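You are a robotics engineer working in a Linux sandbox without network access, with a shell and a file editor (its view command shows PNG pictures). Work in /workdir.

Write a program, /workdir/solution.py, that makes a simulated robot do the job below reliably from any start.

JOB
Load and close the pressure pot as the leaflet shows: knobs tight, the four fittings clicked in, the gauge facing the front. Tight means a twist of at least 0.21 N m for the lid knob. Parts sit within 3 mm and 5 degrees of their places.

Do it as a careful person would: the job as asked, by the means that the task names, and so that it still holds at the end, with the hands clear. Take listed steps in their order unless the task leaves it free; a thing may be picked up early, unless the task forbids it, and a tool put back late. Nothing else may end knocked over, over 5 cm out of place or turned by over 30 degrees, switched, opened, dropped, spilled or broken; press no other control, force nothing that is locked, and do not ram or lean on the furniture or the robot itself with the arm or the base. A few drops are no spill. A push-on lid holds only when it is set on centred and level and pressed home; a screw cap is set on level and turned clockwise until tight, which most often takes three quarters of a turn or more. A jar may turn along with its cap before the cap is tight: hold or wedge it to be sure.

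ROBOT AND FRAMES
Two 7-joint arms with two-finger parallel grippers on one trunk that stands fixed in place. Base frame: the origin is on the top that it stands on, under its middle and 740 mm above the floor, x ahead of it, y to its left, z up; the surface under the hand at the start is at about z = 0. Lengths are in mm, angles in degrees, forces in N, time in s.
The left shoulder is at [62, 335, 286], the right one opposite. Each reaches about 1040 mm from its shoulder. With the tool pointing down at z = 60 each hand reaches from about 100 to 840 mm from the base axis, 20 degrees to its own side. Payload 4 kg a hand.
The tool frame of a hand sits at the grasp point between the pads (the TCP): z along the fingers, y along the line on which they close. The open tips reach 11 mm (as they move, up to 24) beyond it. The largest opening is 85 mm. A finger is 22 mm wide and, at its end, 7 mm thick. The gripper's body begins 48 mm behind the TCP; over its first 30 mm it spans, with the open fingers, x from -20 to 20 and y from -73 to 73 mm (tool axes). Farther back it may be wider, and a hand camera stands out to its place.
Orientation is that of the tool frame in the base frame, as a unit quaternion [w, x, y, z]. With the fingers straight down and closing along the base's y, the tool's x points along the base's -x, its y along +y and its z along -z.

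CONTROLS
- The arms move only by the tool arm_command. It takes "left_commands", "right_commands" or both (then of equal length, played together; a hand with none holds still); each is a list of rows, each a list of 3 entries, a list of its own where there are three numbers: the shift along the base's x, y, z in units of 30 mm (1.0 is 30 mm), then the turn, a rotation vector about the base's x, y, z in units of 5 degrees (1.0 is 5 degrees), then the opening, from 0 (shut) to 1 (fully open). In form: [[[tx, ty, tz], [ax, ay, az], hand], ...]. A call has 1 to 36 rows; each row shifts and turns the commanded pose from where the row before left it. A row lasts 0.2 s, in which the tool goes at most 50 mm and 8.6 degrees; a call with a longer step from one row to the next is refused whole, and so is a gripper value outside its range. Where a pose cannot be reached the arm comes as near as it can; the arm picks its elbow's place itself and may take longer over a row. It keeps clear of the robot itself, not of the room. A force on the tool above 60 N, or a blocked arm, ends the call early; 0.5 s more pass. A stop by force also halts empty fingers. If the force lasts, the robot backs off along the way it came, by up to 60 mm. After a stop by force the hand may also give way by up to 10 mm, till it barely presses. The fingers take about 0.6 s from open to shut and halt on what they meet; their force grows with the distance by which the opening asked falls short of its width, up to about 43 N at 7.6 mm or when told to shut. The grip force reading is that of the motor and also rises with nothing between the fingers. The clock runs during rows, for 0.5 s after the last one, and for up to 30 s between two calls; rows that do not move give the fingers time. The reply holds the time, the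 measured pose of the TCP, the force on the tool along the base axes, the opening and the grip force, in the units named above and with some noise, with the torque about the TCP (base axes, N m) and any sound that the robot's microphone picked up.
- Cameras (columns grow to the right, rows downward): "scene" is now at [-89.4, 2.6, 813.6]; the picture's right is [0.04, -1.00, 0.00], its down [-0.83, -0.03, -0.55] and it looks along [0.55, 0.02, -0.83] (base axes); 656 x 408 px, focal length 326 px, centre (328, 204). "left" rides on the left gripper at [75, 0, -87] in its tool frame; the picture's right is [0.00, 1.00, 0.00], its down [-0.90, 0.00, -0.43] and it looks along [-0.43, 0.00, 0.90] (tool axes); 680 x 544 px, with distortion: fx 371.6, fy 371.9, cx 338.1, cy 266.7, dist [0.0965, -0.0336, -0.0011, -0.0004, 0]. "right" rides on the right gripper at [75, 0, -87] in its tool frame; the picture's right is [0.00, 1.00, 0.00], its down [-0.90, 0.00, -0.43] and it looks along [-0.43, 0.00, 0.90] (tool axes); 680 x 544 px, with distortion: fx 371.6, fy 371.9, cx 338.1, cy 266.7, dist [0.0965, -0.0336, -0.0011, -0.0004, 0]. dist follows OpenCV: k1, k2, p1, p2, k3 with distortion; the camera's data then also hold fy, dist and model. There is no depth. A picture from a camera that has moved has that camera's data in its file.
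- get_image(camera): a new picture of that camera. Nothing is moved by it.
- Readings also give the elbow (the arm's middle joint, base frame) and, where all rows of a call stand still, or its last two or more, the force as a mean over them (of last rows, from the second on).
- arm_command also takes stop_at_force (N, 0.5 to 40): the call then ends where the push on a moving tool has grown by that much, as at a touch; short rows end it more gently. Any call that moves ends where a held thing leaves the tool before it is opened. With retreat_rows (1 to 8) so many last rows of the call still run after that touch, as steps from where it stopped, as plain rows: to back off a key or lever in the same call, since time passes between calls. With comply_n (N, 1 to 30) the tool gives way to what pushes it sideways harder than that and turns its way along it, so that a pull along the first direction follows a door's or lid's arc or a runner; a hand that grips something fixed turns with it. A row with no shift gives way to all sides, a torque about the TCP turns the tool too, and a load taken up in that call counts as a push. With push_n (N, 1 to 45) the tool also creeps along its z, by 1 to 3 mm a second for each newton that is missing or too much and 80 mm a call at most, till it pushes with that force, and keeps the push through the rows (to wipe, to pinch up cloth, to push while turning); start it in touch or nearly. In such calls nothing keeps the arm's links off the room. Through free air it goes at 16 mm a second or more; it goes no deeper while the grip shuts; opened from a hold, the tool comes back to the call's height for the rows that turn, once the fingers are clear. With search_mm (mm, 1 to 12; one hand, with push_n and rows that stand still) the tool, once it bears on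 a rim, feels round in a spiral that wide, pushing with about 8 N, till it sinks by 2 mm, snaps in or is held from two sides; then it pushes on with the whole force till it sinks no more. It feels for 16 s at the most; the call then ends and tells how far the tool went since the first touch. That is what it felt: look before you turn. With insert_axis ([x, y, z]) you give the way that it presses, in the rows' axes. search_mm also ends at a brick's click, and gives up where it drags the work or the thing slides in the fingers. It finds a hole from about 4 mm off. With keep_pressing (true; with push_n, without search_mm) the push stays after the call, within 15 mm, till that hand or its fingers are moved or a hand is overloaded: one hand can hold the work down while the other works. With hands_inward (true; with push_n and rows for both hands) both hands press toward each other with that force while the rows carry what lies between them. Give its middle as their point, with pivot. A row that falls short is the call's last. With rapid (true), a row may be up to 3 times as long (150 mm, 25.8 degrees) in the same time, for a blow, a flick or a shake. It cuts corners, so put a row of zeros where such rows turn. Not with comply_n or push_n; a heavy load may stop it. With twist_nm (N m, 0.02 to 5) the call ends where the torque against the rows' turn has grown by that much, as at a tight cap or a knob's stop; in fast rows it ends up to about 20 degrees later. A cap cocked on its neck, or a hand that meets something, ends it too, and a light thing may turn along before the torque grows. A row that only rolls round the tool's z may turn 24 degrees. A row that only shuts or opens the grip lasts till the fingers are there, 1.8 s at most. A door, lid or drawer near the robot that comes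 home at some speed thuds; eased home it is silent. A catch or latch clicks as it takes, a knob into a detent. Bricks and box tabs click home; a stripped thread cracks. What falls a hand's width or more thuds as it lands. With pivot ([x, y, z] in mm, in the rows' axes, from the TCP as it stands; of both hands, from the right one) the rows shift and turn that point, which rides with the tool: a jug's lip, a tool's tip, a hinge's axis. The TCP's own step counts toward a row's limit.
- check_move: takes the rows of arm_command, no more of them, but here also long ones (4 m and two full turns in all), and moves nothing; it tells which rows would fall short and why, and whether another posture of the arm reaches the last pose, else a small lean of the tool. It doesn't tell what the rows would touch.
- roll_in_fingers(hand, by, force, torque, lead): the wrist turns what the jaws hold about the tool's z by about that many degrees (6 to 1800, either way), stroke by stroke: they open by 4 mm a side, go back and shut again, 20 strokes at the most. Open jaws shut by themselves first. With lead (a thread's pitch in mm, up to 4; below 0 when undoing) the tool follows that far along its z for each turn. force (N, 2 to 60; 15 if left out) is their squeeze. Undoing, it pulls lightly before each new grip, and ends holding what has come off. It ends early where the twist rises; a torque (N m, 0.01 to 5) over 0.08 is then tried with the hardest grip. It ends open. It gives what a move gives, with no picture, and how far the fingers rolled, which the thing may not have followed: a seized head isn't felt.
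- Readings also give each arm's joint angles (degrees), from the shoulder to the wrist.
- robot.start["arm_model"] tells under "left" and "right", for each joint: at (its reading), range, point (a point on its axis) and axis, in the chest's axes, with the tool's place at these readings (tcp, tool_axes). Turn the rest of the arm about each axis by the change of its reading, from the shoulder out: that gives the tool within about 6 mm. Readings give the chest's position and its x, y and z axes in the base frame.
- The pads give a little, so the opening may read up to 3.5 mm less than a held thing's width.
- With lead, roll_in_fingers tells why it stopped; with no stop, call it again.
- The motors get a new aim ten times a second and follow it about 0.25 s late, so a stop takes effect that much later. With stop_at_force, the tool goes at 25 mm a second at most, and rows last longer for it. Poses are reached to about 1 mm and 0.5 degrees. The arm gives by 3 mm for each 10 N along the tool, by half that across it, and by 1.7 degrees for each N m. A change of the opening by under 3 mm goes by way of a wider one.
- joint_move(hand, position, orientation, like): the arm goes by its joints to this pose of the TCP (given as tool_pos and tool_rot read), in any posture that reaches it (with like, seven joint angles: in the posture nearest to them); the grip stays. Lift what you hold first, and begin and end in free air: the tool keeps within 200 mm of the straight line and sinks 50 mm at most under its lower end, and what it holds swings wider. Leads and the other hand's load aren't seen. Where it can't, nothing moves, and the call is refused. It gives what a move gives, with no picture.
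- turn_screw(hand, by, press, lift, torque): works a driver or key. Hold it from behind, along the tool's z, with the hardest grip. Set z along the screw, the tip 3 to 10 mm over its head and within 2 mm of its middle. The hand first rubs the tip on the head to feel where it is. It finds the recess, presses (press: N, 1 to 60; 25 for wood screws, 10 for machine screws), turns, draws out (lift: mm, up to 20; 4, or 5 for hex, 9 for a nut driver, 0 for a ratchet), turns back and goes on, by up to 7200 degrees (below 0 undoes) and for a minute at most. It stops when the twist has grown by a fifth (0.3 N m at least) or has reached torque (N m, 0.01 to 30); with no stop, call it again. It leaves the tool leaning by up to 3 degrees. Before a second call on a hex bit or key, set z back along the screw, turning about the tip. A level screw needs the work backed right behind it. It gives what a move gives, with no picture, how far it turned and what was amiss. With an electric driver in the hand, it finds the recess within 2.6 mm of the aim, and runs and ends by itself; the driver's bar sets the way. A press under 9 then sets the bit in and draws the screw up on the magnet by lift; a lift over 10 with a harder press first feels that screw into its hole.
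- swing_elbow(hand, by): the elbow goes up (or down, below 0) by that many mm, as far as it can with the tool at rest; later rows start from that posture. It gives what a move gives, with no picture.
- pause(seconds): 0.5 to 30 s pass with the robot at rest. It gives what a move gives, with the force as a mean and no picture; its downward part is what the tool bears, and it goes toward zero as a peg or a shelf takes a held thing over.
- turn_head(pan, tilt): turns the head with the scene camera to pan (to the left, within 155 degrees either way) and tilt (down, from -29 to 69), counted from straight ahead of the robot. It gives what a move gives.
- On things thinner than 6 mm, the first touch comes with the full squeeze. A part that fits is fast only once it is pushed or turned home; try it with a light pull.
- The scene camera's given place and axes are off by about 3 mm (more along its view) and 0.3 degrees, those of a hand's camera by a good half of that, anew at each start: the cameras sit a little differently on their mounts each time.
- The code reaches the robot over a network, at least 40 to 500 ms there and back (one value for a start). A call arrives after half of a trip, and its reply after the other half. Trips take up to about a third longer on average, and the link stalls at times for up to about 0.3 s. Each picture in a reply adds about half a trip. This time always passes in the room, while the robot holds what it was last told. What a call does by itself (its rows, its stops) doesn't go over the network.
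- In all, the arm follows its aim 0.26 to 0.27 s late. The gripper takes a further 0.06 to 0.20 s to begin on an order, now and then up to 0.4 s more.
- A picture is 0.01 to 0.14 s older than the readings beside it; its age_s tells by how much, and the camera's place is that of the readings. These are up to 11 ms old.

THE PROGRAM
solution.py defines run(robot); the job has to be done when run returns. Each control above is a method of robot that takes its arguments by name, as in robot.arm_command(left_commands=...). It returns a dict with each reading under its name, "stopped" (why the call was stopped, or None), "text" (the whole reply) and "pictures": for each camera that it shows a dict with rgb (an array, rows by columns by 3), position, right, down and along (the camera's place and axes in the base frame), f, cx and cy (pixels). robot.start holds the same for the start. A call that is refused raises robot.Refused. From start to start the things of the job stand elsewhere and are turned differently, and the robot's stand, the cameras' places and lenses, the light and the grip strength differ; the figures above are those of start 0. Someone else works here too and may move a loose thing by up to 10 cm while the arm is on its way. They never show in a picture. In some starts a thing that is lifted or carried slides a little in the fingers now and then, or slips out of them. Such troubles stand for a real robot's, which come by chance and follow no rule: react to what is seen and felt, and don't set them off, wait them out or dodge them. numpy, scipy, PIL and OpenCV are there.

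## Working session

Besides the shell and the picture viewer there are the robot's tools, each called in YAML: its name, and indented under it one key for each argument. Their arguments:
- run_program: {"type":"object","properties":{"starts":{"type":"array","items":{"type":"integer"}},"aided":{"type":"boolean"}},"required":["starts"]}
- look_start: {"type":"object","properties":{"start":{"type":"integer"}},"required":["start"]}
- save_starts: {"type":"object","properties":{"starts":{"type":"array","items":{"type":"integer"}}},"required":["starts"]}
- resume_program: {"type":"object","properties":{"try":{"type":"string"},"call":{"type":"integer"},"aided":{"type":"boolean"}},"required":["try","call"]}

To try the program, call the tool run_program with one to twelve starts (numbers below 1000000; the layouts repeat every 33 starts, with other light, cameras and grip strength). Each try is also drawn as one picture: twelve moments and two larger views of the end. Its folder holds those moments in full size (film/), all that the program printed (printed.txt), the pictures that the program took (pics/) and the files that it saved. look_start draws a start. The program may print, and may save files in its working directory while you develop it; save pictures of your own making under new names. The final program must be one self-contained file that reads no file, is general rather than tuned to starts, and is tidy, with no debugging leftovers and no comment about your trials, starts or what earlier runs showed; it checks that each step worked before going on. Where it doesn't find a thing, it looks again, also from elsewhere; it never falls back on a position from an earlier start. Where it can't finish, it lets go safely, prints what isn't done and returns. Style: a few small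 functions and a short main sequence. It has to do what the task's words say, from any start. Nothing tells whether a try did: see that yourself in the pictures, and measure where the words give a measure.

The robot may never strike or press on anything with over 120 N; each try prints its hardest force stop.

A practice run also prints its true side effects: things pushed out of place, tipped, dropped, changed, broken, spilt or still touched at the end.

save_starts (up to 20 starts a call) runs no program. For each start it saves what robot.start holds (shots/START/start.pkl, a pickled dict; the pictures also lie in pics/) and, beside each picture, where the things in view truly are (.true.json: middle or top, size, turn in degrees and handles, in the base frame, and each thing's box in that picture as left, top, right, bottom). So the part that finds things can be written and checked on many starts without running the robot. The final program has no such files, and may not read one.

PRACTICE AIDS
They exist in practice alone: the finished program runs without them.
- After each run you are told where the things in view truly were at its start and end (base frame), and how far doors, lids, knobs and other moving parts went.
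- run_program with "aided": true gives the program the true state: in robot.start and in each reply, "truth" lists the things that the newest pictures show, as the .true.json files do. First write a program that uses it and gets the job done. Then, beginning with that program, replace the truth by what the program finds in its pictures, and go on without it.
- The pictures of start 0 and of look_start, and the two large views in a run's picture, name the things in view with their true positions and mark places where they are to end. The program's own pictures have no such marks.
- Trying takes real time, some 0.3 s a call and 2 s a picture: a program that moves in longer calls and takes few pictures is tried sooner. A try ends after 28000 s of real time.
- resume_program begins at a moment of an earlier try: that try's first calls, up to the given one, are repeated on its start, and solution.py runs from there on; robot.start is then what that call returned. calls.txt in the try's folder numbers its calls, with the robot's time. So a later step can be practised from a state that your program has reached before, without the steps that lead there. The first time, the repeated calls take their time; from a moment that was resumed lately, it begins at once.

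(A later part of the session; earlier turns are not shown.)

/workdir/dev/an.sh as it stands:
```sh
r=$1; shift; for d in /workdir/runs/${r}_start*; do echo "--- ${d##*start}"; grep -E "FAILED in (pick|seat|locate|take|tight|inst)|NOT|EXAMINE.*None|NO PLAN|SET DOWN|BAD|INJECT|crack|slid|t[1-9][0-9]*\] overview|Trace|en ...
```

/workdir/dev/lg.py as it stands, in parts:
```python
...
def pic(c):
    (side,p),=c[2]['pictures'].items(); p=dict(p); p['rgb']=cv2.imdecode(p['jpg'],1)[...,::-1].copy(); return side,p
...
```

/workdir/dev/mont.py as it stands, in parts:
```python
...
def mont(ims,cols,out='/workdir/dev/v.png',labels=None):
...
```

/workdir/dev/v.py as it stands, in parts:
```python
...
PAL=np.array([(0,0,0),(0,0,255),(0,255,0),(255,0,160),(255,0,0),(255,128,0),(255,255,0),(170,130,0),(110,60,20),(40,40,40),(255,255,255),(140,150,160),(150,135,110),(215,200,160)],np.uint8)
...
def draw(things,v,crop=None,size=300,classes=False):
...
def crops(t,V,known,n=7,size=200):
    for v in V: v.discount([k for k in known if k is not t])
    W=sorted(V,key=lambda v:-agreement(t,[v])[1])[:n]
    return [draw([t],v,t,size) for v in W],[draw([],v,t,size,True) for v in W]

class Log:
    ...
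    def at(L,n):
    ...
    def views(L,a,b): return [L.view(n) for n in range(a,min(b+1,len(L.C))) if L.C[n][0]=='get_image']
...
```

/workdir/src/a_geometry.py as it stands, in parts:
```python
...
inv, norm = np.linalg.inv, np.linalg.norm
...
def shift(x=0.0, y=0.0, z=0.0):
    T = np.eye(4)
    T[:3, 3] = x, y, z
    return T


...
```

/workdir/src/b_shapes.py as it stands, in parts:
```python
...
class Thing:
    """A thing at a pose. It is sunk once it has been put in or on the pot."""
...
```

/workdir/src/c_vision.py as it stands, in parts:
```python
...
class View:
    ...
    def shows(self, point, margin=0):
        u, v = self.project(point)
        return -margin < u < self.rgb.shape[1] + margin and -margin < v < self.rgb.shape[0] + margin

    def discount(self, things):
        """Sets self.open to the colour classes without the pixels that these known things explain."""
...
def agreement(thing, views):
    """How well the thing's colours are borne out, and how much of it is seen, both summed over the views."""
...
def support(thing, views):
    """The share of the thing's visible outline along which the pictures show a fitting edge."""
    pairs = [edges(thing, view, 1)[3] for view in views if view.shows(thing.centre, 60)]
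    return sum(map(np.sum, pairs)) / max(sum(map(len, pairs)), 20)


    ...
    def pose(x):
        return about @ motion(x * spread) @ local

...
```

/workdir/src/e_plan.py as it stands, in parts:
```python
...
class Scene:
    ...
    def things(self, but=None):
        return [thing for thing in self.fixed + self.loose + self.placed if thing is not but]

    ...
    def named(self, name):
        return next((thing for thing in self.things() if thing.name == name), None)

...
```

run_program:
  starts: [45,46,47,48,49,50,51,52,53,54,55,56]
  aided: true

```text
start 45: the program ran to its end; ended at 2613 s after 924 calls; force stops 0; side effects: none; picture: runs/023_start45/film.png
truly, at the start (base frame, mm): sealant bottle middle [488.0, 152.0, 57.0], turned 173.0 degrees; neck strainer middle [596.0, 152.0, 48.0], turned -163.0 degrees; lid seal middle [243.0, 171.0, 16.0], turned -67.0 degrees; pot lid middle [271.0, -361.0, 27.0], turned 50.0 degrees; lid knob middle [277.0, 24.0, 12.0], turned 100.0 degrees; lid knob middle [295.0, -35.0, 12.0], turned -79.0 degrees; lid knob middle [215.0, -154.0, 12.0], turned 105.0 degrees; dip tube middle [477.0, 289.0, 90.0], turned -111.0 degrees; pressure gauge middle [374.0, -163.0, 34.0], turned 42.0 degrees; safety valve middle [205.0, -98.0, 24.0], turned -100.0 degrees; air regulator middle [518.0, -33.0, 26.0], turned 3.0 degrees; leaflet middle [666.0, -285.0, 133.0], turned -89.0 degrees; fittings rack middle [485.0, -270.0, 13.0], turned -90.0 degrees; tube stand middle [477.0, 289.0, 70.0], turned -111.0 degrees; strainer rack middle [340.0, 305.0, 43.0], turned -90.0 degrees; lid rest middle [342.0, -306.0, 6.0], turned -112.0 degrees
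truly, at the end (base frame, mm): pot lid middle [407.0, -30.0, 154.0], turned -90.0 degrees; lid knob middle [447.0, 43.0, 154.0], turned 125.0 degrees; lid knob middle [342.0, -30.0, 154.0], turned -130.0 degrees; lid knob middle [447.0, -103.0, 154.0], turned 0.0 degrees; dip tube middle [419.0, -30.0, 123.0], turned 89.0 degrees; pressure gauge middle [374.0, -163.0, 34.0], turned 42.0 degrees; safety valve middle [205.0, -98.0, 24.0], turned -100.0 degrees; air regulator middle [426.0, 14.0, 155.0], turned -154.0 degrees; strainer rack middle [340.0, 305.0, 43.0], turned -90.0 degrees
the seal slipped out of the fingers; trying again
the seal slipped out of the fingers; trying again
the lid slipped out of the fingers; trying again
the lid slipped out of the fingers; trying again
the tube slipped out of the fingers; trying again
the regulator slipped out of the fingers; trying again
the left arm was held up; trying again
the left arm was held up; trying again
the left arm was held up; trying again
the left arm was held up; trying again
the left arm was held up; trying again
the left arm was held up; trying again
the left arm was held up; trying again
the left arm was held up; trying again
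the left arm was held up; trying again
the left arm was held up; trying again
the left arm was held up; trying again
the left arm was held up; trying again
the left arm was held up; trying again
the left arm was held up; trying again
the left arm was held up; trying again
the left arm was held up; trying again
the left arm was held up; trying again
the left arm was held up; trying again
the left arm was held up; trying again
Stopped: the regulator could not be put in. Not done: regulator, valve, gauge

start 46: the program ran to its end; ended at 1718 s after 690 calls; force stops 0; side effects: none; picture: runs/023_start46/film.png
truly, at the start (base frame, mm): sealant bottle middle [385.0, 388.0, 57.0], turned 163.0 degrees; neck strainer middle [430.0, 522.0, 48.0], turned -51.0 degrees; lid seal middle [225.0, 361.0, 16.0], turned -117.0 degrees; pot lid middle [268.0, -60.0, 31.0], turned 0.0 degrees; lid knob middle [200.0, 235.0, 12.0], turned -119.0 degrees; lid knob middle [207.0, 167.0, 12.0], turned -171.0 degrees; lid knob middle [152.0, 136.0, 12.0], turned -76.0 degrees; dip tube middle [485.0, 416.0, 90.0], turned -106.0 degrees; pressure gauge middle [441.0, 70.0, 34.0], turned 105.0 degrees; safety valve middle [502.0, -95.0, 24.0], turned 50.0 degrees; air regulator middle [148.0, 26.0, 26.0], turned 174.0 degrees; tube stand middle [485.0, 416.0, 70.0], turned -106.0 degrees; strainer rack middle [290.0, 505.0, 43.0], turned -90.0 degrees; seal rest middle [225.0, 361.0, 6.0], turned -117.0 degrees; fittings rack middle [435.0, -70.0, 13.0], turned -90.0 degrees; leaflet middle [634.0, -20.0, 133.0], turned -89.0 degrees
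truly, at the end (base frame, mm): pot lid middle [358.0, 169.0, 154.0], turned -90.0 degrees; lid knob middle [397.0, 243.0, 154.0], turned -124.0 degrees; lid knob middle [292.0, 170.0, 154.0], turned 110.0 degrees; lid knob middle [397.0, 97.0, 154.0], turned -121.0 degrees; dip tube middle [370.0, 169.0, 123.0], turned -60.0 degrees; pressure gauge middle [411.0, 169.0, 179.0], turned -89.0 degrees; safety valve middle [347.0, 136.0, 169.0], turned 102.0 degrees; air regulator middle [347.0, 202.0, 171.0], turned -174.0 degrees; strainer rack middle [290.0, 505.0, 43.0], turned -90.0 degrees; seal rest middle [225.0, 362.0, 6.0], turned -117.0 degrees; tube stand middle [485.0, 416.0, 70.0], turned -106.0 degrees
the lid slipped out of the fingers; trying again
the tube slipped out of the fingers; trying again

start 47: the program ran to its end; ended at 3417 s after 1091 calls; force stops 0; side effects: none; picture: runs/023_start47/film.png
truly, at the start (base frame, mm): sealant bottle middle [622.0, 257.0, 57.0], turned 16.0 degrees; neck strainer middle [163.0, 327.0, 48.0], turned 6.0 degrees; lid seal middle [307.0, 235.0, 16.0], turned -88.0 degrees; pot lid middle [220.0, -217.0, 26.0], turned -87.0 degrees; lid knob middle [332.0, -3.0, 12.0], turned -99.0 degrees; lid knob middle [247.0, 103.0, 12.0], turned -76.0 degrees; lid knob middle [269.0, -23.0, 12.0], turned -77.0 degrees; dip tube middle [450.0, 341.0, 90.0], turned -103.0 degrees; pressure gauge middle [443.0, -68.0, 34.0], turned 112.0 degrees; safety valve middle [302.0, -60.0, 10.0], turned 35.0 degrees; air regulator middle [453.0, -287.0, 26.0], turned -50.0 degrees; fittings rack middle [466.0, -168.0, 13.0], turned -93.0 degrees; leaflet middle [652.0, -88.0, 133.0], turned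 -82.0 degrees; lid rest middle [314.0, -154.0, 6.0], turned -72.0 degrees; tube stand middle [450.0, 341.0, 70.0], turned -103.0 degrees; seal rest middle [307.0, 235.0, 6.0], turned -88.0 degrees
truly, at the end (base frame, mm): lid seal middle [419.0, 70.0, 131.0], turned -4.0 degrees; pot lid middle [408.0, 69.0, 154.0], turned -90.0 degrees; lid knob middle [342.0, 70.0, 154.0], turned 170.0 degrees; lid knob middle [447.0, 143.0, 154.0], turned 58.0 degrees; lid knob middle [447.0, -3.0, 154.0], turned -113.0 degrees; dip tube middle [420.0, 69.0, 123.0], turned -134.0 degrees; pressure gauge middle [287.0, -172.0, 12.0], turned 115.0 degrees; safety valve middle [397.0, 36.0, 169.0], turned 30.0 degrees; air regulator middle [397.0, 102.0, 171.0], turned -21.0 degrees; strainer rack middle [340.0, 405.0, 43.0], turned -90.0 degrees
the bottle slipped out of the fingers; trying again
the strainer slipped out of the fingers; trying again
the fingers did not close on the knob; trying again
the gauge slipped out of the fingers; trying again
the gauge does not go into its place; trying again
there is no safe grip on the gauge; trying again
there is no safe grip on the gauge; trying again
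there is no safe grip on the gauge; trying again
there is no safe grip on the gauge; trying again
there is no safe grip on the gauge; trying again
there is no safe grip on the gauge; trying again
there is no safe grip on the gauge; trying again
there is no safe grip on the gauge; trying again
there is no safe grip on the gauge; trying again
there is no safe grip on the gauge; trying again
there is no safe grip on the gauge; trying again
there is no safe grip on the gauge; trying again
there is no safe grip on the gauge; trying again
there is no safe grip on the gauge; trying again
there is no safe grip on the gauge; trying again
there is no safe grip on the gauge; trying again
there is no safe grip on the gauge; trying again
there is no safe grip on the gauge; trying again
Stopped: the gauge could not be put in. Not done: gauge

start 48: the program ran to its end; ended at 6316 s after 1763 calls; force stops 0; side effects: none; picture: runs/023_start48/film.png
truly, at the start (base frame, mm): sealant bottle middle [568.0, 282.0, 57.0], turned 115.0 degrees; lid seal middle [229.0, 372.0, 16.0], turned -80.0 degrees; pot lid middle [243.0, -77.0, 31.0], turned 165.0 degrees; lid knob middle [149.0, 176.0, 12.0], turned -148.0 degrees; lid knob middle [339.0, 276.0, 12.0], turned -80.0 degrees; lid knob middle [253.0, 141.0, 12.0], turned -118.0 degrees; dip tube middle [432.0, 455.0, 90.0], turned -109.0 degrees; pressure gauge middle [410.0, 59.0, 34.0], turned 35.0 degrees; safety valve middle [528.0, -13.0, 24.0], turned -14.0 degrees; air regulator middle [505.0, -114.0, 26.0], turned -94.0 degrees; tube stand middle [432.0, 455.0, 70.0], turned -109.0 degrees; strainer rack middle [290.0, 505.0, 43.0], turned -90.0 degrees; fittings rack middle [435.0, -70.0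, 13.0], turned -90.0 degrees; lid rest middle [265.0, -79.0, 6.0], turned -107.0 degrees; leaflet middle [649.0, -50.0, 133.0], turned -90.0 degrees; seal rest middle [229.0, 372.0, 6.0], turned -80.0 degrees
truly, at the end (base frame, mm): sealant bottle middle [370.0, 170.0, 65.0], turned 118.0 degrees; neck strainer middle [370.0, 169.0, 86.0], turned -56.0 degrees; lid seal middle [229.0, 372.0, 16.0], turned -80.0 degrees; pot lid middle [243.0, -77.0, 31.0], turned 165.0 degrees; lid knob middle [149.0, 176.0, 12.0], turned -148.0 degrees; lid knob middle [339.0, 276.0, 12.0], turned -80.0 degrees; lid knob middle [253.0, 141.0, 12.0], turned -118.0 degrees; dip tube middle [432.0, 455.0, 90.0], turned -109.0 degrees; pressure gauge middle [410.0, 59.0, 34.0], turned 35.0 degrees; safety valve middle [528.0, -13.0, 24.0], turned -14.0 degrees; air regulator middle [505.0, -114.0, 26.0], turned -94.0 degrees; strainer rack middle [290.0, 505.0, 43.0], turned -90.0 degrees; tube stand middle [432.0, 455.0, 70.0], turned -109.0 degrees; seal rest middle [229.0, 372.0, 6.0], turned -80.0 degrees
the seal is not to be seen; trying again
the seal is not to be seen; trying again
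the seal is not to be seen; trying again
the seal is not to be seen; trying again
the seal is not to be seen; trying again
the seal is not to be seen; trying again
the seal is not to be seen; trying again
the seal is not to be seen; trying again
the seal is not to be seen; trying again
the seal is not to be seen; trying again
the seal is not to be seen; trying again
the seal is not to be seen; trying again
the seal is not to be seen; trying again
the seal is not to be seen; trying again
the seal is not to be seen; trying again
the seal is not to be seen; trying again
the seal is not to be seen; trying again
the seal is not to be seen; trying again
the seal is not to be seen; trying again
the seal is not to be seen; trying again
Stopped: the seal could not be put in. Not done: seal, lid, knob, knob, knob, tightening the knobs, tube, regulator, valve, gauge

start 49: the program ran to its end; ended at 2418 s after 888 calls; force stops 0; side effects: none; picture: runs/023_start49/film.png
truly, at the start (base frame, mm): sealant bottle middle [162.0, 35.0, 57.0], turned 153.0 degrees; neck strainer middle [316.0, 490.0, 48.0], turned 126.0 degrees; lid seal middle [313.0, 259.0, 16.0], turned -112.0 degrees; pot lid middle [220.0, -170.0, 27.0], turned -43.0 degrees; lid knob middle [236.0, 131.0, 12.0], turned -76.0 degrees; lid knob middle [299.0, 82.0, 12.0], turned -96.0 degrees; lid knob middle [283.0, 14.0, 12.0], turned 16.0 degrees; dip tube middle [468.0, 335.0, 90.0], turned -73.0 degrees; pressure gauge middle [412.0, -24.0, 34.0], turned -10.0 degrees; safety valve middle [412.0, -252.0, 24.0], turned -42.0 degrees; air regulator middle [477.0, -143.0, 26.0], turned 175.0 degrees; fittings rack middle [519.0, -124.0, 13.0], turned -71.0 degrees; leaflet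 middle [699.0, -150.0, 133.0], turned -90.0 degrees; lid rest middle [278.0, -95.0, 6.0], turned -56.0 degrees; seal rest middle [313.0, 259.0, 6.0], turned -112.0 degrees; strainer rack middle [340.0, 405.0, 43.0], turned -90.0 degrees
truly, at the end (base frame, mm): lid seal middle [420.0, 69.0, 131.0], turned 112.0 degrees; pot lid middle [407.0, 70.0, 154.0], turned -90.0 degrees; lid knob middle [447.0, -3.0, 154.0], turned 1.0 degrees; lid knob middle [342.0, 70.0, 154.0], turned -130.0 degrees; lid knob middle [447.0, 143.0, 154.0], turned -171.0 degrees; dip tube middle [419.0, 70.0, 123.0], turned 76.0 degrees; pressure gauge middle [460.0, 70.0, 179.0], turned -90.0 degrees; safety valve middle [396.0, 37.0, 169.0], turned 78.0 degrees; air regulator middle [396.0, 103.0, 171.0], turned 93.0 degrees; strainer rack middle [340.0, 405.0, 43.0], turned -90.0 degrees
the bottle slipped out of the fingers; trying again
the bottle slipped out of the fingers; trying again
the strainer slipped out of the fingers; trying again
the seal slipped out of the fingers; trying again
the tube slipped out of the fingers; trying again
the gauge slipped out of the fingers; trying again
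the gauge slipped out of the fingers; trying again

start 50: the program ran to its end; ended at 2776 s after 967 calls; force stops 0; side effects: none; picture: runs/023_start50/film.png
truly, at the start (base frame, mm): sealant bottle middle [460.0, 74.0, 57.0], turned 91.0 degrees; neck strainer middle [477.0, 361.0, 48.0], turned -132.0 degrees; lid seal middle [248.0, 161.0, 16.0], turned -68.0 degrees; pot lid middle [268.0, -304.0, 25.0], turned -30.0 degrees; lid knob middle [381.0, 119.0, 12.0], turned -91.0 degrees; lid knob middle [308.0, -104.0, 12.0], turned -18.0 degrees; lid knob middle [201.0, -7.0, 12.0], turned -25.0 degrees; dip tube middle [471.0, 200.0, 90.0], turned -128.0 degrees; pressure gauge middle [459.0, -199.0, 34.0], turned 67.0 degrees; safety valve middle [536.0, 57.0, 24.0], turned 158.0 degrees; air regulator middle [531.0, -49.0, 26.0], turned -138.0 degrees; fittings rack middle [463.0, -297.0, 13.0], turned -111.0 degrees; lid rest middle [304.0, -197.0, 6.0], turned -77.0 degrees; tube stand middle [471.0, 200.0, 70.0], turned -128.0 degrees; strainer rack middle [340.0, 305.0, 43.0], turned -90.0 degrees; leaflet middle [687.0, -327.0, 133.0], turned -92.0 degrees
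truly, at the end (base frame, mm): lid seal middle [420.0, -29.0, 131.0], turned 5.0 degrees; pot lid middle [407.0, -31.0, 154.0], turned -90.0 degrees; lid knob middle [447.0, 43.0, 154.0], turned -179.0 degrees; lid knob middle [342.0, -30.0, 154.0], turned -137.0 degrees; lid knob middle [447.0, -103.0, 154.0], turned -179.0 degrees; dip tube middle [420.0, -31.0, 123.0], turned -160.0 degrees; pressure gauge middle [461.0, -31.0, 179.0], turned -90.0 degrees; safety valve middle [396.0, -64.0, 169.0], turned 33.0 degrees; air regulator middle [397.0, 2.0, 171.0], turned -5.0 degrees; strainer rack middle [340.0, 305.0, 43.0], turned -90.0 degrees
the bottle slipped out of the fingers; trying again
the bottle has moved; trying again
the bottle has moved; trying again
the bottle has moved; trying again
the bottle has moved; trying again
the bottle has moved; trying again
the bottle has moved; trying again
the bottle has moved; trying again
the bottle has moved; trying again
the bottle has moved; trying again
the bottle has moved; trying again
the bottle has moved; trying again
the strainer slipped out of the fingers; trying again
the seal slipped out of the fingers; trying again
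the knob slipped out of the fingers; trying again

start 51: the program ran to its end; ended at 2139 s after 539 calls; force stops 0; side effects: none; picture: runs/023_start51/film.png
truly, at the start (base frame, mm): sealant bottle middle [376.0, 274.0, 57.0], turned 173.0 degrees; neck strainer middle [468.0, 108.0, 48.0], turned -104.0 degrees; lid seal middle [318.0, 27.0, 16.0], turned 10.0 degrees; pot lid middle [732.0, -248.0, 24.0], turned 74.0 degrees; lid knob middle [448.0, -132.0, 12.0], turned 143.0 degrees; lid knob middle [546.0, -93.0, 12.0], turned 0.0 degrees; lid knob middle [628.0, -56.0, 12.0], turned 16.0 degrees; dip tube middle [188.0, 36.0, 90.0], turned -17.0 degrees; pressure gauge middle [626.0, -165.0, 16.0], turned 81.0 degrees; safety valve middle [924.0, 105.0, 24.0], turned -40.0 degrees; air regulator middle [889.0, 28.0, 26.0], turned -178.0 degrees; leaflet middle [650.0, 269.0, 133.0], turned 3.0 degrees; seal rest middle [318.0, 27.0, 6.0], turned 10.0 degrees; strainer rack middle [195.0, -60.0, 43.0], turned 0.0 degrees; tube stand middle [188.0, 36.0, 70.0], turned -17.0 degrees
truly, at the end (base frame, mm): lid seal middle [530.0, 21.0, 132.0], turned 175.0 degrees; pot lid middle [530.0, 8.0, 154.0], turned 0.0 degrees; lid knob middle [457.0, 47.0, 159.0], turned 120.0 degrees; lid knob middle [530.0, -58.0, 159.0], turned -122.0 degrees; lid knob middle [649.0, 26.0, 16.0], turned 70.0 degrees; dip tube middle [188.0, 36.0, 90.0], turned -17.0 degrees; pressure gauge middle [626.0, -165.0, 16.0], turned 81.0 degrees; safety valve middle [924.0, 105.0, 24.0], turned -40.0 degrees; air regulator middle [889.0, 28.0, 26.0], turned -178.0 degrees
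the strainer slipped out of the fingers; trying again
the knob slipped out of the fingers; trying again
the knob slipped out of the fingers; trying again
there is no safe grip on the knob; trying again
there is no safe grip on the knob; trying again
there is no safe grip on the knob; trying again
there is no safe grip on the knob; trying again
there is no safe grip on the knob; trying again
there is no safe grip on the knob; trying again
there is no safe grip on the knob; trying again
there is no safe grip on the knob; trying again
there is no safe grip on the knob; trying again
there is no safe grip on the knob; trying again
there is no safe grip on the knob; trying again
there is no safe grip on the knob; trying again
there is no safe grip on the knob; trying again
there is no safe grip on the knob; trying again
there is no safe grip on the knob; trying again
there is no safe grip on the knob; trying again
there is no safe grip on the knob; trying again
there is no safe grip on the knob; trying again
there is no safe grip on the knob; trying again
Stopped: the knob could not be put in. Not done: knob, tightening the knobs, tube, regulator, valve, gauge

start 52: the program ran to its end; ended at 1253 s after 265 calls; force stops 0; side effects: none; picture: runs/023_start52/film.png
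truly, at the start (base frame, mm): sealant bottle middle [479.0, 271.0, 57.0], turned 32.0 degrees; neck strainer middle [392.0, 511.0, 48.0], turned -91.0 degrees; lid seal middle [303.0, 364.0, 16.0], turned -93.0 degrees; pot lid middle [160.0, -89.0, 25.0], turned -174.0 degrees; lid knob middle [275.0, 258.0, 12.0], turned -72.0 degrees; lid knob middle [228.0, 158.0, 12.0], turned -112.0 degrees; lid knob middle [155.0, 88.0, 12.0], turned 110.0 degrees; dip tube middle [472.0, 404.0, 90.0], turned -107.0 degrees; pressure gauge middle [394.0, 48.0, 34.0], turned 21.0 degrees; safety valve middle [285.0, 92.0, 24.0], turned 82.0 degrees; air regulator middle [472.0, -4.0, 15.0], turned 91.0 degrees; fittings rack middle [421.0, -54.0, 13.0], turned -86.0 degrees; strainer rack middle [290.0, 505.0, 43.0], turned -90.0 degrees; leaflet middle [591.0, -83.0, 133.0], turned -91.0 degrees; lid rest middle [260.0, -58.0, 6.0], turned -76.0 degrees; tube stand middle [472.0, 404.0, 70.0], turned -107.0 degrees
truly, at the end (base frame, mm): sealant bottle middle [371.0, 171.0, 65.0], turned 38.0 degrees; neck strainer middle [371.0, 170.0, 86.0], turned -87.0 degrees; lid seal middle [393.0, 233.0, 75.0], turned 159.0 degrees; pot lid middle [160.0, -89.0, 25.0], turned -174.0 degrees; lid knob middle [275.0, 258.0, 12.0], turned -72.0 degrees; lid knob middle [228.0, 158.0, 12.0], turned -112.0 degrees; lid knob middle [155.0, 88.0, 12.0], turned 110.0 degrees; dip tube middle [472.0, 404.0, 90.0], turned -107.0 degrees; pressure gauge middle [394.0, 48.0, 34.0], turned 21.0 degrees; safety valve middle [285.0, 92.0, 24.0], turned 82.0 degrees; air regulator middle [472.0, -4.0, 15.0], turned 91.0 degrees; strainer rack middle [290.0, 505.0, 43.0], turned -90.0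 degrees; seal rest middle [304.0, 364.0, 6.0], turned -93.0 degrees; tube stand middle [472.0, 404.0, 70.0], turned -107.0 degrees
the seal slipped out of the fingers; trying again
there is no safe grip on the seal; trying again
there is no safe grip on the seal; trying again
there is no safe grip on the seal; trying again
there is no safe grip on the seal; trying again
there is no safe grip on the seal; trying again
there is no safe grip on the seal; trying again
there is no safe grip on the seal; trying again
there is no safe grip on the seal; trying again
there is no safe grip on the seal; trying again
there is no safe grip on the seal; trying again
there is no safe grip on the seal; trying again
there is no safe grip on the seal; trying again
there is no safe grip on the seal; trying again
there is no safe grip on the seal; trying again
there is no safe grip on the seal; trying again
there is no safe grip on the seal; trying again
there is no safe grip on the seal; trying again
there is no safe grip on the seal; trying again
there is no safe grip on the seal; trying again
Stopped: the seal could not be put in. Not done: seal, lid, knob, knob, knob, tightening the knobs, tube, regulator, valve, gauge

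start 53: the program ran to its end; ended at 1780 s after 533 calls; force stops 0; side effects: none; picture: runs/023_start53/film.png
truly, at the start (base frame, mm): sealant bottle middle [474.0, 104.0, 57.0], turned 57.0 degrees; neck strainer middle [500.0, 342.0, 48.0], turned -82.0 degrees; lid seal middle [301.0, 172.0, 16.0], turned -86.0 degrees; pot lid middle [230.0, -317.0, 26.0], turned -18.0 degrees; lid knob middle [252.0, 48.0, 12.0], turned 78.0 degrees; lid knob middle [314.0, -52.0, 12.0], turned 49.0 degrees; lid knob middle [229.0, -70.0, 12.0], turned -170.0 degrees; dip tube middle [485.0, 243.0, 90.0], turned -51.0 degrees; pressure gauge middle [396.0, -155.0, 47.0], turned -77.0 degrees; safety valve middle [315.0, -107.0, 24.0], turned -11.0 degrees; air regulator middle [199.0, -181.0, 26.0], turned 13.0 degrees; fittings rack middle [409.0, -215.0, 13.0], turned -77.0 degrees; leaflet middle [649.0, -310.0, 133.0], turned -93.0 degrees; lid rest middle [254.0, -213.0, 6.0], turned -93.0 degrees; seal rest middle [301.0, 172.0, 6.0], turned -86.0 degrees; strainer rack middle [340.0, 305.0, 43.0], turned -90.0 degrees
truly, at the end (base frame, mm): lid seal middle [421.0, -29.0, 132.0], turned 21.0 degrees; pot lid middle [407.0, -29.0, 154.0], turned -90.0 degrees; lid knob middle [447.0, 43.0, 159.0], turned -90.0 degrees; lid knob middle [342.0, -30.0, 159.0], turned -29.0 degrees; lid knob middle [508.0, -195.0, 12.0], turned 164.0 degrees; dip tube middle [485.0, 243.0, 90.0], turned -51.0 degrees; pressure gauge middle [395.0, -155.0, 47.0], turned -77.0 degrees; safety valve middle [315.0, -107.0, 24.0], turned -11.0 degrees; air regulator middle [199.0, -181.0, 26.0], turned 13.0 degrees; strainer rack middle [340.0, 305.0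, 43.0], turned -90.0 degrees
the seal slipped out of the fingers; trying again
the lid slipped out of the fingers; trying again
the knob slipped out of the fingers; trying again
there is no safe grip on the knob; trying again
there is no safe grip on the knob; trying again
there is no safe grip on the knob; trying again
there is no safe grip on the knob; trying again
there is no safe grip on the knob; trying again
there is no safe grip on the knob; trying again
there is no safe grip on the knob; trying again
there is no safe grip on the knob; trying again
there is no safe grip on the knob; trying again
there is no safe grip on the knob; trying again
there is no safe grip on the knob; trying again
there is no safe grip on the knob; trying again
there is no safe grip on the knob; trying again
there is no safe grip on the knob; trying again
there is no safe grip on the knob; trying again
there is no safe grip on the knob; trying again
there is no safe grip on the knob; trying again
there is no safe grip on the knob; trying again
there is no safe grip on the knob; trying again
Stopped: the knob could not be put in. Not done: knob, tightening the knobs, tube, regulator, valve, gauge

start 54: the program ran to its end; ended at 2457 s after 935 calls; force stops 0; side effects: none; picture: runs/023_start54/film.png
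truly, at the start (base frame, mm): sealant bottle middle [662.0, 169.0, 57.0], turned 10.0 degrees; lid seal middle [424.0, 288.0, 16.0], turned -84.0 degrees; pot lid middle [258.0, -142.0, 26.0], turned 55.0 degrees; lid knob middle [310.0, 292.0, 12.0], turned 24.0 degrees; lid knob middle [262.0, 224.0, 12.0], turned -106.0 degrees; lid knob middle [324.0, 76.0, 12.0], turned -87.0 degrees; dip tube middle [492.0, 428.0, 90.0], turned -111.0 degrees; pressure gauge middle [503.0, 21.0, 34.0], turned -62.0 degrees; safety valve middle [560.0, 145.0, 24.0], turned -178.0 degrees; air regulator middle [453.0, -268.0, 26.0], turned -160.0 degrees; seal rest middle [424.0, 288.0, 6.0], turned -84.0 degrees; strainer rack middle [340.0, 455.0, 43.0], turned -90.0 degrees; lid rest middle [288.0, -42.0, 6.0], turned -69.0 degrees; tube stand middle [492.0, 428.0, 70.0], turned -111.0 degrees; fittings rack middle [550.0, -26.0, 13.0], turned -95.0 degrees
truly, at the end (base frame, mm): pot lid middle [408.0, 119.0, 154.0], turned -90.0 degrees; lid knob middle [447.0, 47.0, 154.0], turned 117.0 degrees; lid knob middle [447.0, 193.0, 154.0], turned 61.0 degrees; lid knob middle [342.0, 120.0, 154.0], turned -126.0 degrees; dip tube middle [421.0, 119.0, 123.0], turned -101.0 degrees; pressure gauge middle [462.0, 119.0, 179.0], turned -90.0 degrees; safety valve middle [398.0, 86.0, 169.0], turned -91.0 degrees; air regulator middle [398.0, 152.0, 171.0], turned -49.0 degrees; strainer rack middle [340.0, 455.0, 43.0], turned -90.0 degrees; tube stand middle [492.0, 427.0, 70.0], turned -111.0 degrees
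the bottle has moved; trying again
the knob slipped out of the fingers; trying again
the knob slipped out of the fingers; trying again
the knob slipped out of the fingers; trying again
the left arm was held up; trying again
the left arm was held up; trying again
the valve slipped out of the fingers; trying again

start 55: the program ran to its end; ended at 2239 s after 820 calls; force stops 0; side effects: none; picture: runs/023_start55/film.png
truly, at the start (base frame, mm): sealant bottle middle [470.0, 311.0, 57.0], turned 122.0 degrees; neck strainer middle [231.0, 202.0, 48.0], turned 78.0 degrees; lid seal middle [354.0, 180.0, 16.0], turned -87.0 degrees; pot lid middle [113.0, -173.0, 26.0], turned 172.0 degrees; lid knob middle [273.0, 71.0, 12.0], turned -4.0 degrees; lid knob middle [279.0, -12.0, 12.0], turned -66.0 degrees; lid knob middle [255.0, -85.0, 12.0], turned -99.0 degrees; dip tube middle [582.0, 255.0, 90.0], turned -77.0 degrees; pressure gauge middle [443.0, -135.0, 34.0], turned -77.0 degrees; safety valve middle [538.0, -51.0, 24.0], turned -123.0 degrees; air regulator middle [435.0, -387.0, 26.0], turned 55.0 degrees; strainer rack middle [340.0, 305.0, 43.0], turned -90.0 degrees; seal rest middle [354.0, 180.0, 6.0], turned -87.0 degrees; lid rest middle [210.0, -211.0, 6.0], turned -112.0 degrees; fittings rack middle [485.0, -270.0, 13.0], turned -90.0 degrees
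truly, at the end (base frame, mm): pot lid middle [407.0, -30.0, 154.0], turned -90.0 degrees; lid knob middle [447.0, 43.0, 154.0], turned 8.0 degrees; lid knob middle [342.0, -30.0, 154.0], turned -137.0 degrees; lid knob middle [447.0, -103.0, 154.0], turned -110.0 degrees; dip tube middle [419.0, -30.0, 123.0], turned -123.0 degrees; pressure gauge middle [460.0, -30.0, 179.0], turned -90.0 degrees; safety valve middle [396.0, -63.0, 169.0], turned 144.0 degrees; air regulator middle [396.0, 3.0, 171.0], turned 63.0 degrees; strainer rack middle [340.0, 305.0, 43.0], turned -90.0 degrees
the bottle slipped out of the fingers; trying again
the strainer slipped out of the fingers; trying again
the strainer slipped out of the fingers; trying again
the regulator slipped out of the fingers; trying again

start 56: the program ran to its end; ended at 3141 s after 1263 calls; force stops 0; side effects: none; picture: runs/023_start56/film.png
truly, at the start (base frame, mm): sealant bottle middle [523.0, 124.0, 57.0], turned -92.0 degrees; neck strainer middle [348.0, 419.0, 50.0], turned 6.0 degrees; lid seal middle [360.0, 316.0, 16.0], turned -85.0 degrees; pot lid middle [257.0, -195.0, 26.0], turned 67.0 degrees; lid knob middle [264.0, 180.0, 12.0], turned -87.0 degrees; lid knob middle [358.0, 204.0, 12.0], turned -101.0 degrees; lid knob middle [279.0, 74.0, 12.0], turned -72.0 degrees; dip tube middle [501.0, 345.0, 90.0], turned -58.0 degrees; pressure gauge middle [325.0, -56.0, 34.0], turned -144.0 degrees; safety valve middle [570.0, -106.0, 24.0], turned 19.0 degrees; air regulator middle [419.0, -57.0, 26.0], turned 106.0 degrees; lid rest middle [277.0, -93.0, 6.0], turned -114.0 degrees; fittings rack middle [485.0, -120.0, 13.0], turned -90.0 degrees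; strainer rack middle [357.0, 459.0, 43.0], turned -92.0 degrees; tube stand middle [501.0, 345.0, 70.0], turned -58.0 degrees; seal rest middle [360.0, 316.0, 6.0], turned -85.0 degrees
truly, at the end (base frame, mm): lid seal middle [421.0, 120.0, 132.0], turned -122.0 degrees; pot lid middle [408.0, 121.0, 154.0], turned -90.0 degrees; lid knob middle [108.0, 367.0, 12.0], turned 70.0 degrees; lid knob middle [447.0, 193.0, 159.0], turned 90.0 degrees; lid knob middle [342.0, 120.0, 159.0], turned -150.0 degrees; dip tube middle [501.0, 345.0, 90.0], turned -58.0 degrees; pressure gauge middle [325.0, -56.0, 34.0], turned -144.0 degrees; safety valve middle [570.0, -106.0, 24.0], turned 19.0 degrees; air regulator middle [419.0, -57.0, 26.0], turned 106.0 degrees; strainer rack middle [357.0, 459.0, 43.0], turned -92.0 degrees
the knob slipped out of the fingers; trying again
the fingers did not close on the knob; trying again
the left arm was held up; trying again
the left arm was held up; trying again
the left arm was held up; trying again
the left arm was held up; trying again
the left arm was held up; trying again
the left arm was held up; trying again
the left arm was held up; trying again
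the left arm was held up; trying again
the left arm was held up; trying again
the left arm was held up; trying again
the left arm was held up; trying again
the left arm was held up; trying again
the left arm was held up; trying again
the left arm was held up; trying again
the left arm was held up; trying again
the left arm was held up; trying again
the left arm was held up; trying again
the left arm was held up; trying again
Stopped: the knob could not be put in. Not done: knob, tightening the knobs, tube, regulator, valve, gauge
```

```bash
cd /workdir; head -60 runs/023_start48/trace.txt | cut -c1-170; N=14 bash dev/an.sh 023 | sed -n '/--- 45/,/--- 46/p'
```

```text
[0 t0] overview
[50 t137] stock pot [370.1 170.1   0. ] 0.1 [array([ 1.9,  1.3, -2.5,  0.1,  0. ,  0.1]), array([ 1.4,  1.3, -4.3, -0.2,  0.1, -0.2])] n 13 BAD
[50 t137] ===== bottle
[54 t180] located bottle@[568 282  57] t0/0 err[ 0.1  0.2 -0.5] [0.69 2.0 0.72]
[54 t180] plan left c0.4 w32+11 lean 0/0  [370. 170.   8.]
[70 t218] held w 30.5 bottle@[372 171 239] t0/0 err[-196.3 -111.2  182.4]
[73 t230]    {'stop_at_force': 5} [369.9 170.6 128. ] f [ 0.5  0.1 -2.7] ['stopped in row 35 (left hand): touch']
[73 t230] seated [-0.2  0.5 -0.3]
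[81 t247] located bottle@[370 170  65] t0/0 err[-0.1  0.2 -0.2] [0.54 2.0 0.82]
[81 t247] in_place bottle 0.4 True
[81 t247] ===== strainer
[85 t267] located strainer@[245 576  48] t0/0 err[-0.7  0.5 -0.5] [0.82 2.0 0.77]
[85 t267] plan left c3.2 w33+11 lean 0/0  [370. 170.  38.]
[102 t317] held w 32.7 strainer@[371 170 218] t0/0 err[ 124.6 -406.2  169.8]
[107 t330]    {'stop_at_force': 5} [370.3 169.9 145.9] f [ 0.6 -0.6  1.2] ['stopped in row 25 (left hand): touch']
[107 t330] seated [ 0.2 -0.2 -0.1]
[114 t345] located strainer@[371 169  87] t0/0 err[0.8 0.5 0.6] [0.91 2.0 0.67]
[114 t345] in_place strainer 1.3 True
[114 t345] ===== seal
[132 t407] EXAMINE seal@[229 372  15] t0/0 err[ 0.3 -0.1 -0.5] 4 views -> None
[142 t454] EXAMINE seal@[370 170 132] t0/0 err[ 141.1 -201.9  115.5] 4 views -> None
[142 t454] overview
[220 t725] EXAMINE seal@[229 372  15] t0/0 err[ 0.4 -0.3 -0.5] 4 views -> None
[220 t725] FAILED in locate : the seal is not to be seen
[230 t777] EXAMINE seal@[370 170 132] t0/0 err[ 141.1 -201.9  115.5] 4 views -> None
[230 t777] overview
[304 t1040] EXAMINE seal@[230 371  16] t0/0 err[ 0.6 -0.6 -0.5] 4 views -> None
[304 t1040] FAILED in locate : the seal is not to be seen
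[314 t1086] EXAMINE seal@[370 170 132] t0/0 err[ 141.1 -201.9  115.5] 4 views -> None
[314 t1086] overview
[390 t1353] EXAMINE seal@[229 372  16] t0/0 err[-0.  -0.3 -0.5] 4 views -> None
[390 t1353] FAILED in locate : the seal is not to be seen
[400 t1401] EXAMINE seal@[370 170 132] t0/0 err[ 141.1 -201.9  115.5] 4 views -> None
[400 t1401] overview
[473 t1663] EXAMINE seal@[229 372  16] t0/0 err[ 0.3 -0.4 -0.5] 4 views -> None
[473 t1663] FAILED in locate : the seal is not to be seen
[483 t1711] EXAMINE seal@[370 170 132] t0/0 err[ 141.1 -201.9  115.5] 4 views -> None
[483 t1711] overview
[550 t1963] EXAMINE seal@[229 372  16] t0/0 err[ 0.3 -0.4 -0.5] 4 views -> None
[550 t1963] FAILED in locate : the seal is not to be seen
[560 t2006] EXAMINE seal@[370 170 132] t0/0 err[ 141.1 -201.9  115.5] 4 views -> None
[560 t2006] overview
[627 t2241] EXAMINE seal@[229 371  15] t0/0 err[ 0.  -0.6 -0.5] 4 views -> None
[627 t2241] FAILED in locate : the seal is not to be seen
[637 t2284] EXAMINE seal@[370 170 132] t0/0 err[ 141.1 -201.9  115.5] 4 views -> None
[637 t2284] overview
[695 t2497] EXAMINE seal@[229 372  16] t0/0 err[ 0.5 -0.2 -0.5] 4 views -> None
[695 t2497] FAILED in locate : the seal is not to be seen
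[705 t2542] EXAMINE seal@[370 170 132] t0/0 err[ 141.1 -201.9  115.5] 4 views -> None
[705 t2542] overview
[783 t2799] EXAMINE seal@[229 371  15] t0/0 err[ 0.5 -0.5 -0.5] 4 views -> None
[783 t2799] FAILED in locate : the seal is not to be seen
[793 t2844] EXAMINE seal@[370 170 132] t0/0 err[ 141.1 -201.9  115.5] 4 views -> None
[793 t2844] overview
[869 t3098] EXAMINE seal@[229 372  16] t0/0 err[ 0.4 -0.1 -0.5] 4 views -> None
[869 t3098] FAILED in locate : the seal is not to be seen
[879 t3142] EXAMINE seal@[370 170 132] t0/0 err[ 141.1 -201.9  115.5] 4 views -> None
[879 t3142] overview
[953 t3389] EXAMINE seal@[229 371  15] t0/0 err[ 0.3 -0.6 -0.5] 4 views -> None
[953 t3389] FAILED in locate : the seal is not to be seen
--- 45
[160 t422] INJECT drop seal [426.  13. 238.]
[167 t436] NOT in place seal 7.6 True
[213 t529] FAILED in pick : the lid slipped out of the fingers
[606 t1510] INJECT drop tube [482. 178. 381.]
[677 t1704] INJECT drop regulator [445. -22. 296.]
[696 t1778] FAILED in pick : the left arm was held up
[921 t2607] FAILED in install : the regulator could not be put in
[924 t2613] end; cpu 737 real 5057
--- 46
```

```bash
cd /workdir/dev; cat > t46.py <<'EOF'
from v import *
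L=Log('023',48); k=sorted(L.S); print(k[:5]); sc=L.at(k[0]); V=L.views(1,k[0]); print(len(V),[t.name for t in sc.loose])
c=np.array([229,372,16.]); W=sorted([v for v in V if v.shows(c,-20)],key=lambda v:norm(v.pose[:3,3]-c))[:5]
t=Thing('seal',shift(229,372,12)); a,b=crops(t,W,sc.things(),5,260); mont([draw([],v,t,260) for v in W]+[draw([],v,t,260,True) for v in W],5)
print(agreement(t,V),support(t,V))
EOF
OMP_NUM_THREADS=1 python3 t46.py
```

```text
[50, 81, 114]
16 ['leaflet', 'lid', 'seal', 'rack', 'block', 'bottle', 'strainer', 'regulator', 'valve', 'gauge', 'knob', 'knob', 'knob']
[0.8 3.3] 0.6809688581314879
```

View /workdir/dev/v.png

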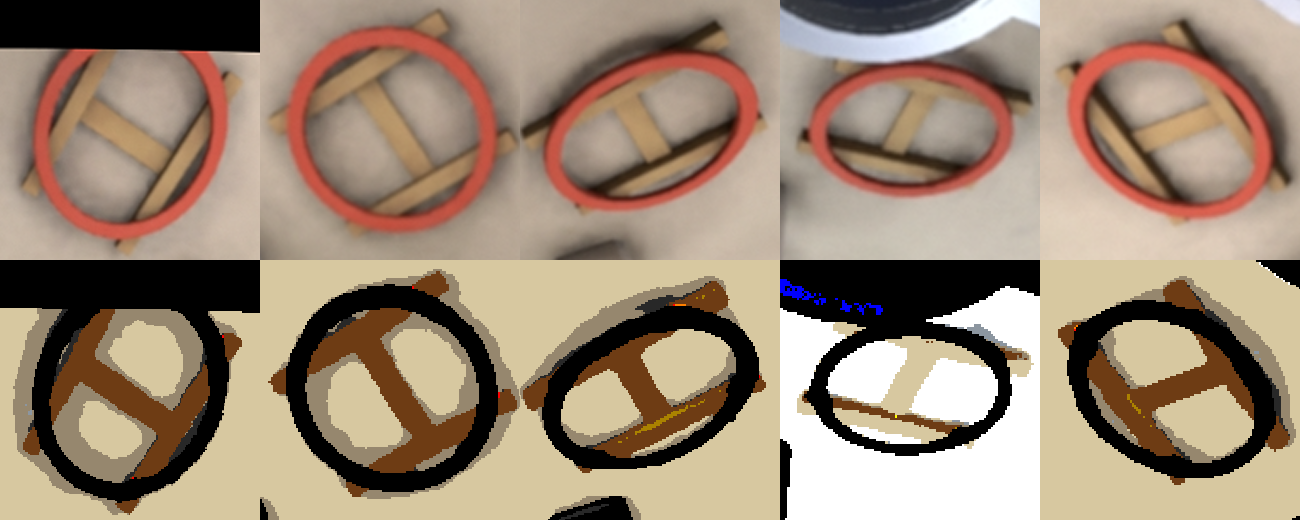

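```bash
cd /workdir/dev; cat > t47.py <<'EOF'
from v import *
L=Log('023',48); sc=L.at(114); V=L.views(114,132)
t=sc.named('seal'); discount(sc,t,V)
mont([cv2.resize(v.rgb,(340,272)) for v in V]+[cv2.resize(PAL[v.classes],(340,272),interpolation=0) for v in V],4)
print([agreement(t,[v]).round(2) for v in V],support(t,V))
for v in L.views(1,132):
    side,p=lg.pic(L.C[v.n]); rgb=p['rgb']
    samples = rgb[::6, ::6].reshape(-1, 3) + 1.0
    warm, gold = np.log(samples[:, :2] / samples[:, 1:]).T
    beige = (samples.min(1) > 45) & (samples.max(1) < 254) & (abs(warm - .11) < .14) & (abs(gold - .26) < .16)
    table = np.median(samples[beige & (abs(gold - np.percentile(gold[beige], 85, method='lower')) < .045)], 0)
    print(v.n,side,table,np.log(table[:2]/table[1:]).round(2),beige.mean().round(2),np.percentile(gold[beige],[15,50,85]).round(2),np.percentile(gold,[15,50,85]).round(2))
EOF
OMP_NUM_THREADS=1 python3 t47.py
```

```text
[array([0.1, 0.2]), array([-0.2,  1. ]), array([-0.2,  1. ]), array([-0.2,  1. ]), array([-0.2,  1. ])] 0.606300578034682
5 left [214. 198. 178.] [0.1 0.1] 0.22 [0.1 0.1 0.1] [0.  0.1 0.1]
7 left [204. 188. 169.] [0.1 0.1] 0.17 [0.1 0.1 0.1] [-0.   0.   0.1]
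9 left [179. 165. 148.] [0.1 0.1] 0.25 [0.1 0.1 0.1] [-0.   0.   0.1]
11 left [189. 173. 154.] [0.1 0.1] 0.37 [0.1 0.1 0.1] [-0.   0.1  0.1]
13 left [189. 173. 155.] [0.1 0.1] 0.36 [0.1 0.1 0.1] [-0.   0.1  0.1]
16 right [147. 140. 125.] [0.1 0.1] 0.07 [0.1 0.1 0.1] [-0.  -0.   0.1]
18 right [152. 145. 130.] [0.1 0.1] 0.06 [0.1 0.1 0.1] [-0.1 -0.   0.1]
20 right [165. 157. 141.] [0.1 0.1] 0.08 [0.1 0.1 0.1] [-0.1 -0.   0.1]
22 right [160. 152. 136.] [0.1 0.1] 0.09 [0.1 0.1 0.1] [-0.1  0.   0.1]
24 right [148. 141. 126.] [0.1 0.1] 0.06 [0.1 0.1 0.1] [-0.1  0.1  0.1]
28 right [90. 74. 60.] [0.2 0.2] 0.01 [0.1 0.2 0.2] [-0.1  0.1  0.1]
32 right [169.  144.  122.5] [0.2 0.2] 0.04 [0.1 0.1 0.2] [-0.1  0.   0.1]
36 right [158.5 132.  110. ] [0.2 0.2] 0.03 [0.1 0.1 0.2] [-0.1 -0.   0.1]
42 left [169. 155. 139.] [0.1 0.1] 0.24 [0.1 0.1 0.1] [-0.   0.   0.1]
46 left [179. 164. 146.] [0.1 0.1] 0.35 [0.1 0.1 0.1] [-0.   0.   0.1]
50 left [172. 157. 140.] [0.1 0.1] 0.33 [0.1 0.1 0.1] [-0.   0.   0.1]
52 left [186. 170. 152.] [0.1 0.1] 0.24 [0.1 0.1 0.1] [-0.   0.   0.1]
54 left [207. 191. 172.] [0.1 0.1] 0.14 [0.1 0.1 0.1] [-0.   0.   0.1]
58 left [198. 182. 164.] [0.1 0.1] 0.29 [0.1 0.1 0.1] [0.  0.1 0.1]
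79 left [187. 171. 153.] [0.1 0.1] 0.21 [0.1 0.1 0.1] [-0.   0.   0.1]
81 left [165. 151. 133.] [0.1 0.1] 0.33 [0.1 0.1 0.1] [-0.   0.1  0.1]
83 left [198. 183. 164.] [0.1 0.1] 0.2 [0.1 0.1 0.1] [-0.   0.1  0.1]
85 left [217. 200. 180.] [0.1 0.1] 0.28 [0.1 0.1 0.1] [0.  0.1 0.1]
89 left [194. 179. 161.] [0.1 0.1] 0.34 [0.1 0.1 0.1] [0.  0.1 0.1]
112 left [166. 153. 137.] [0.1 0.1] 0.22 [0.1 0.1 0.1] [-0.   0.   0.1]
114 left [162. 149. 132.] [0.1 0.1] 0.35 [0.1 0.1 0.1] [-0.   0.   0.1]
120 right [161.5 135.5 101.5] [0.2 0.3] 0.04 [0.1 0.1 0.3] [-0.   0.1  0.1]
124 right [165. 138. 103.] [0.2 0.3] 0.03 [0.1 0.1 0.3] [-0.   0.1  0.1]
128 right [161.  133.5 101. ] [0.2 0.3] 0.06 [0.1 0.2 0.3] [-0.   0.1  0.1]
132 right [170. 141. 106.] [0.2 0.3] 0.01 [0.1 0.2 0.3] [-0.   0.   0.1]
```

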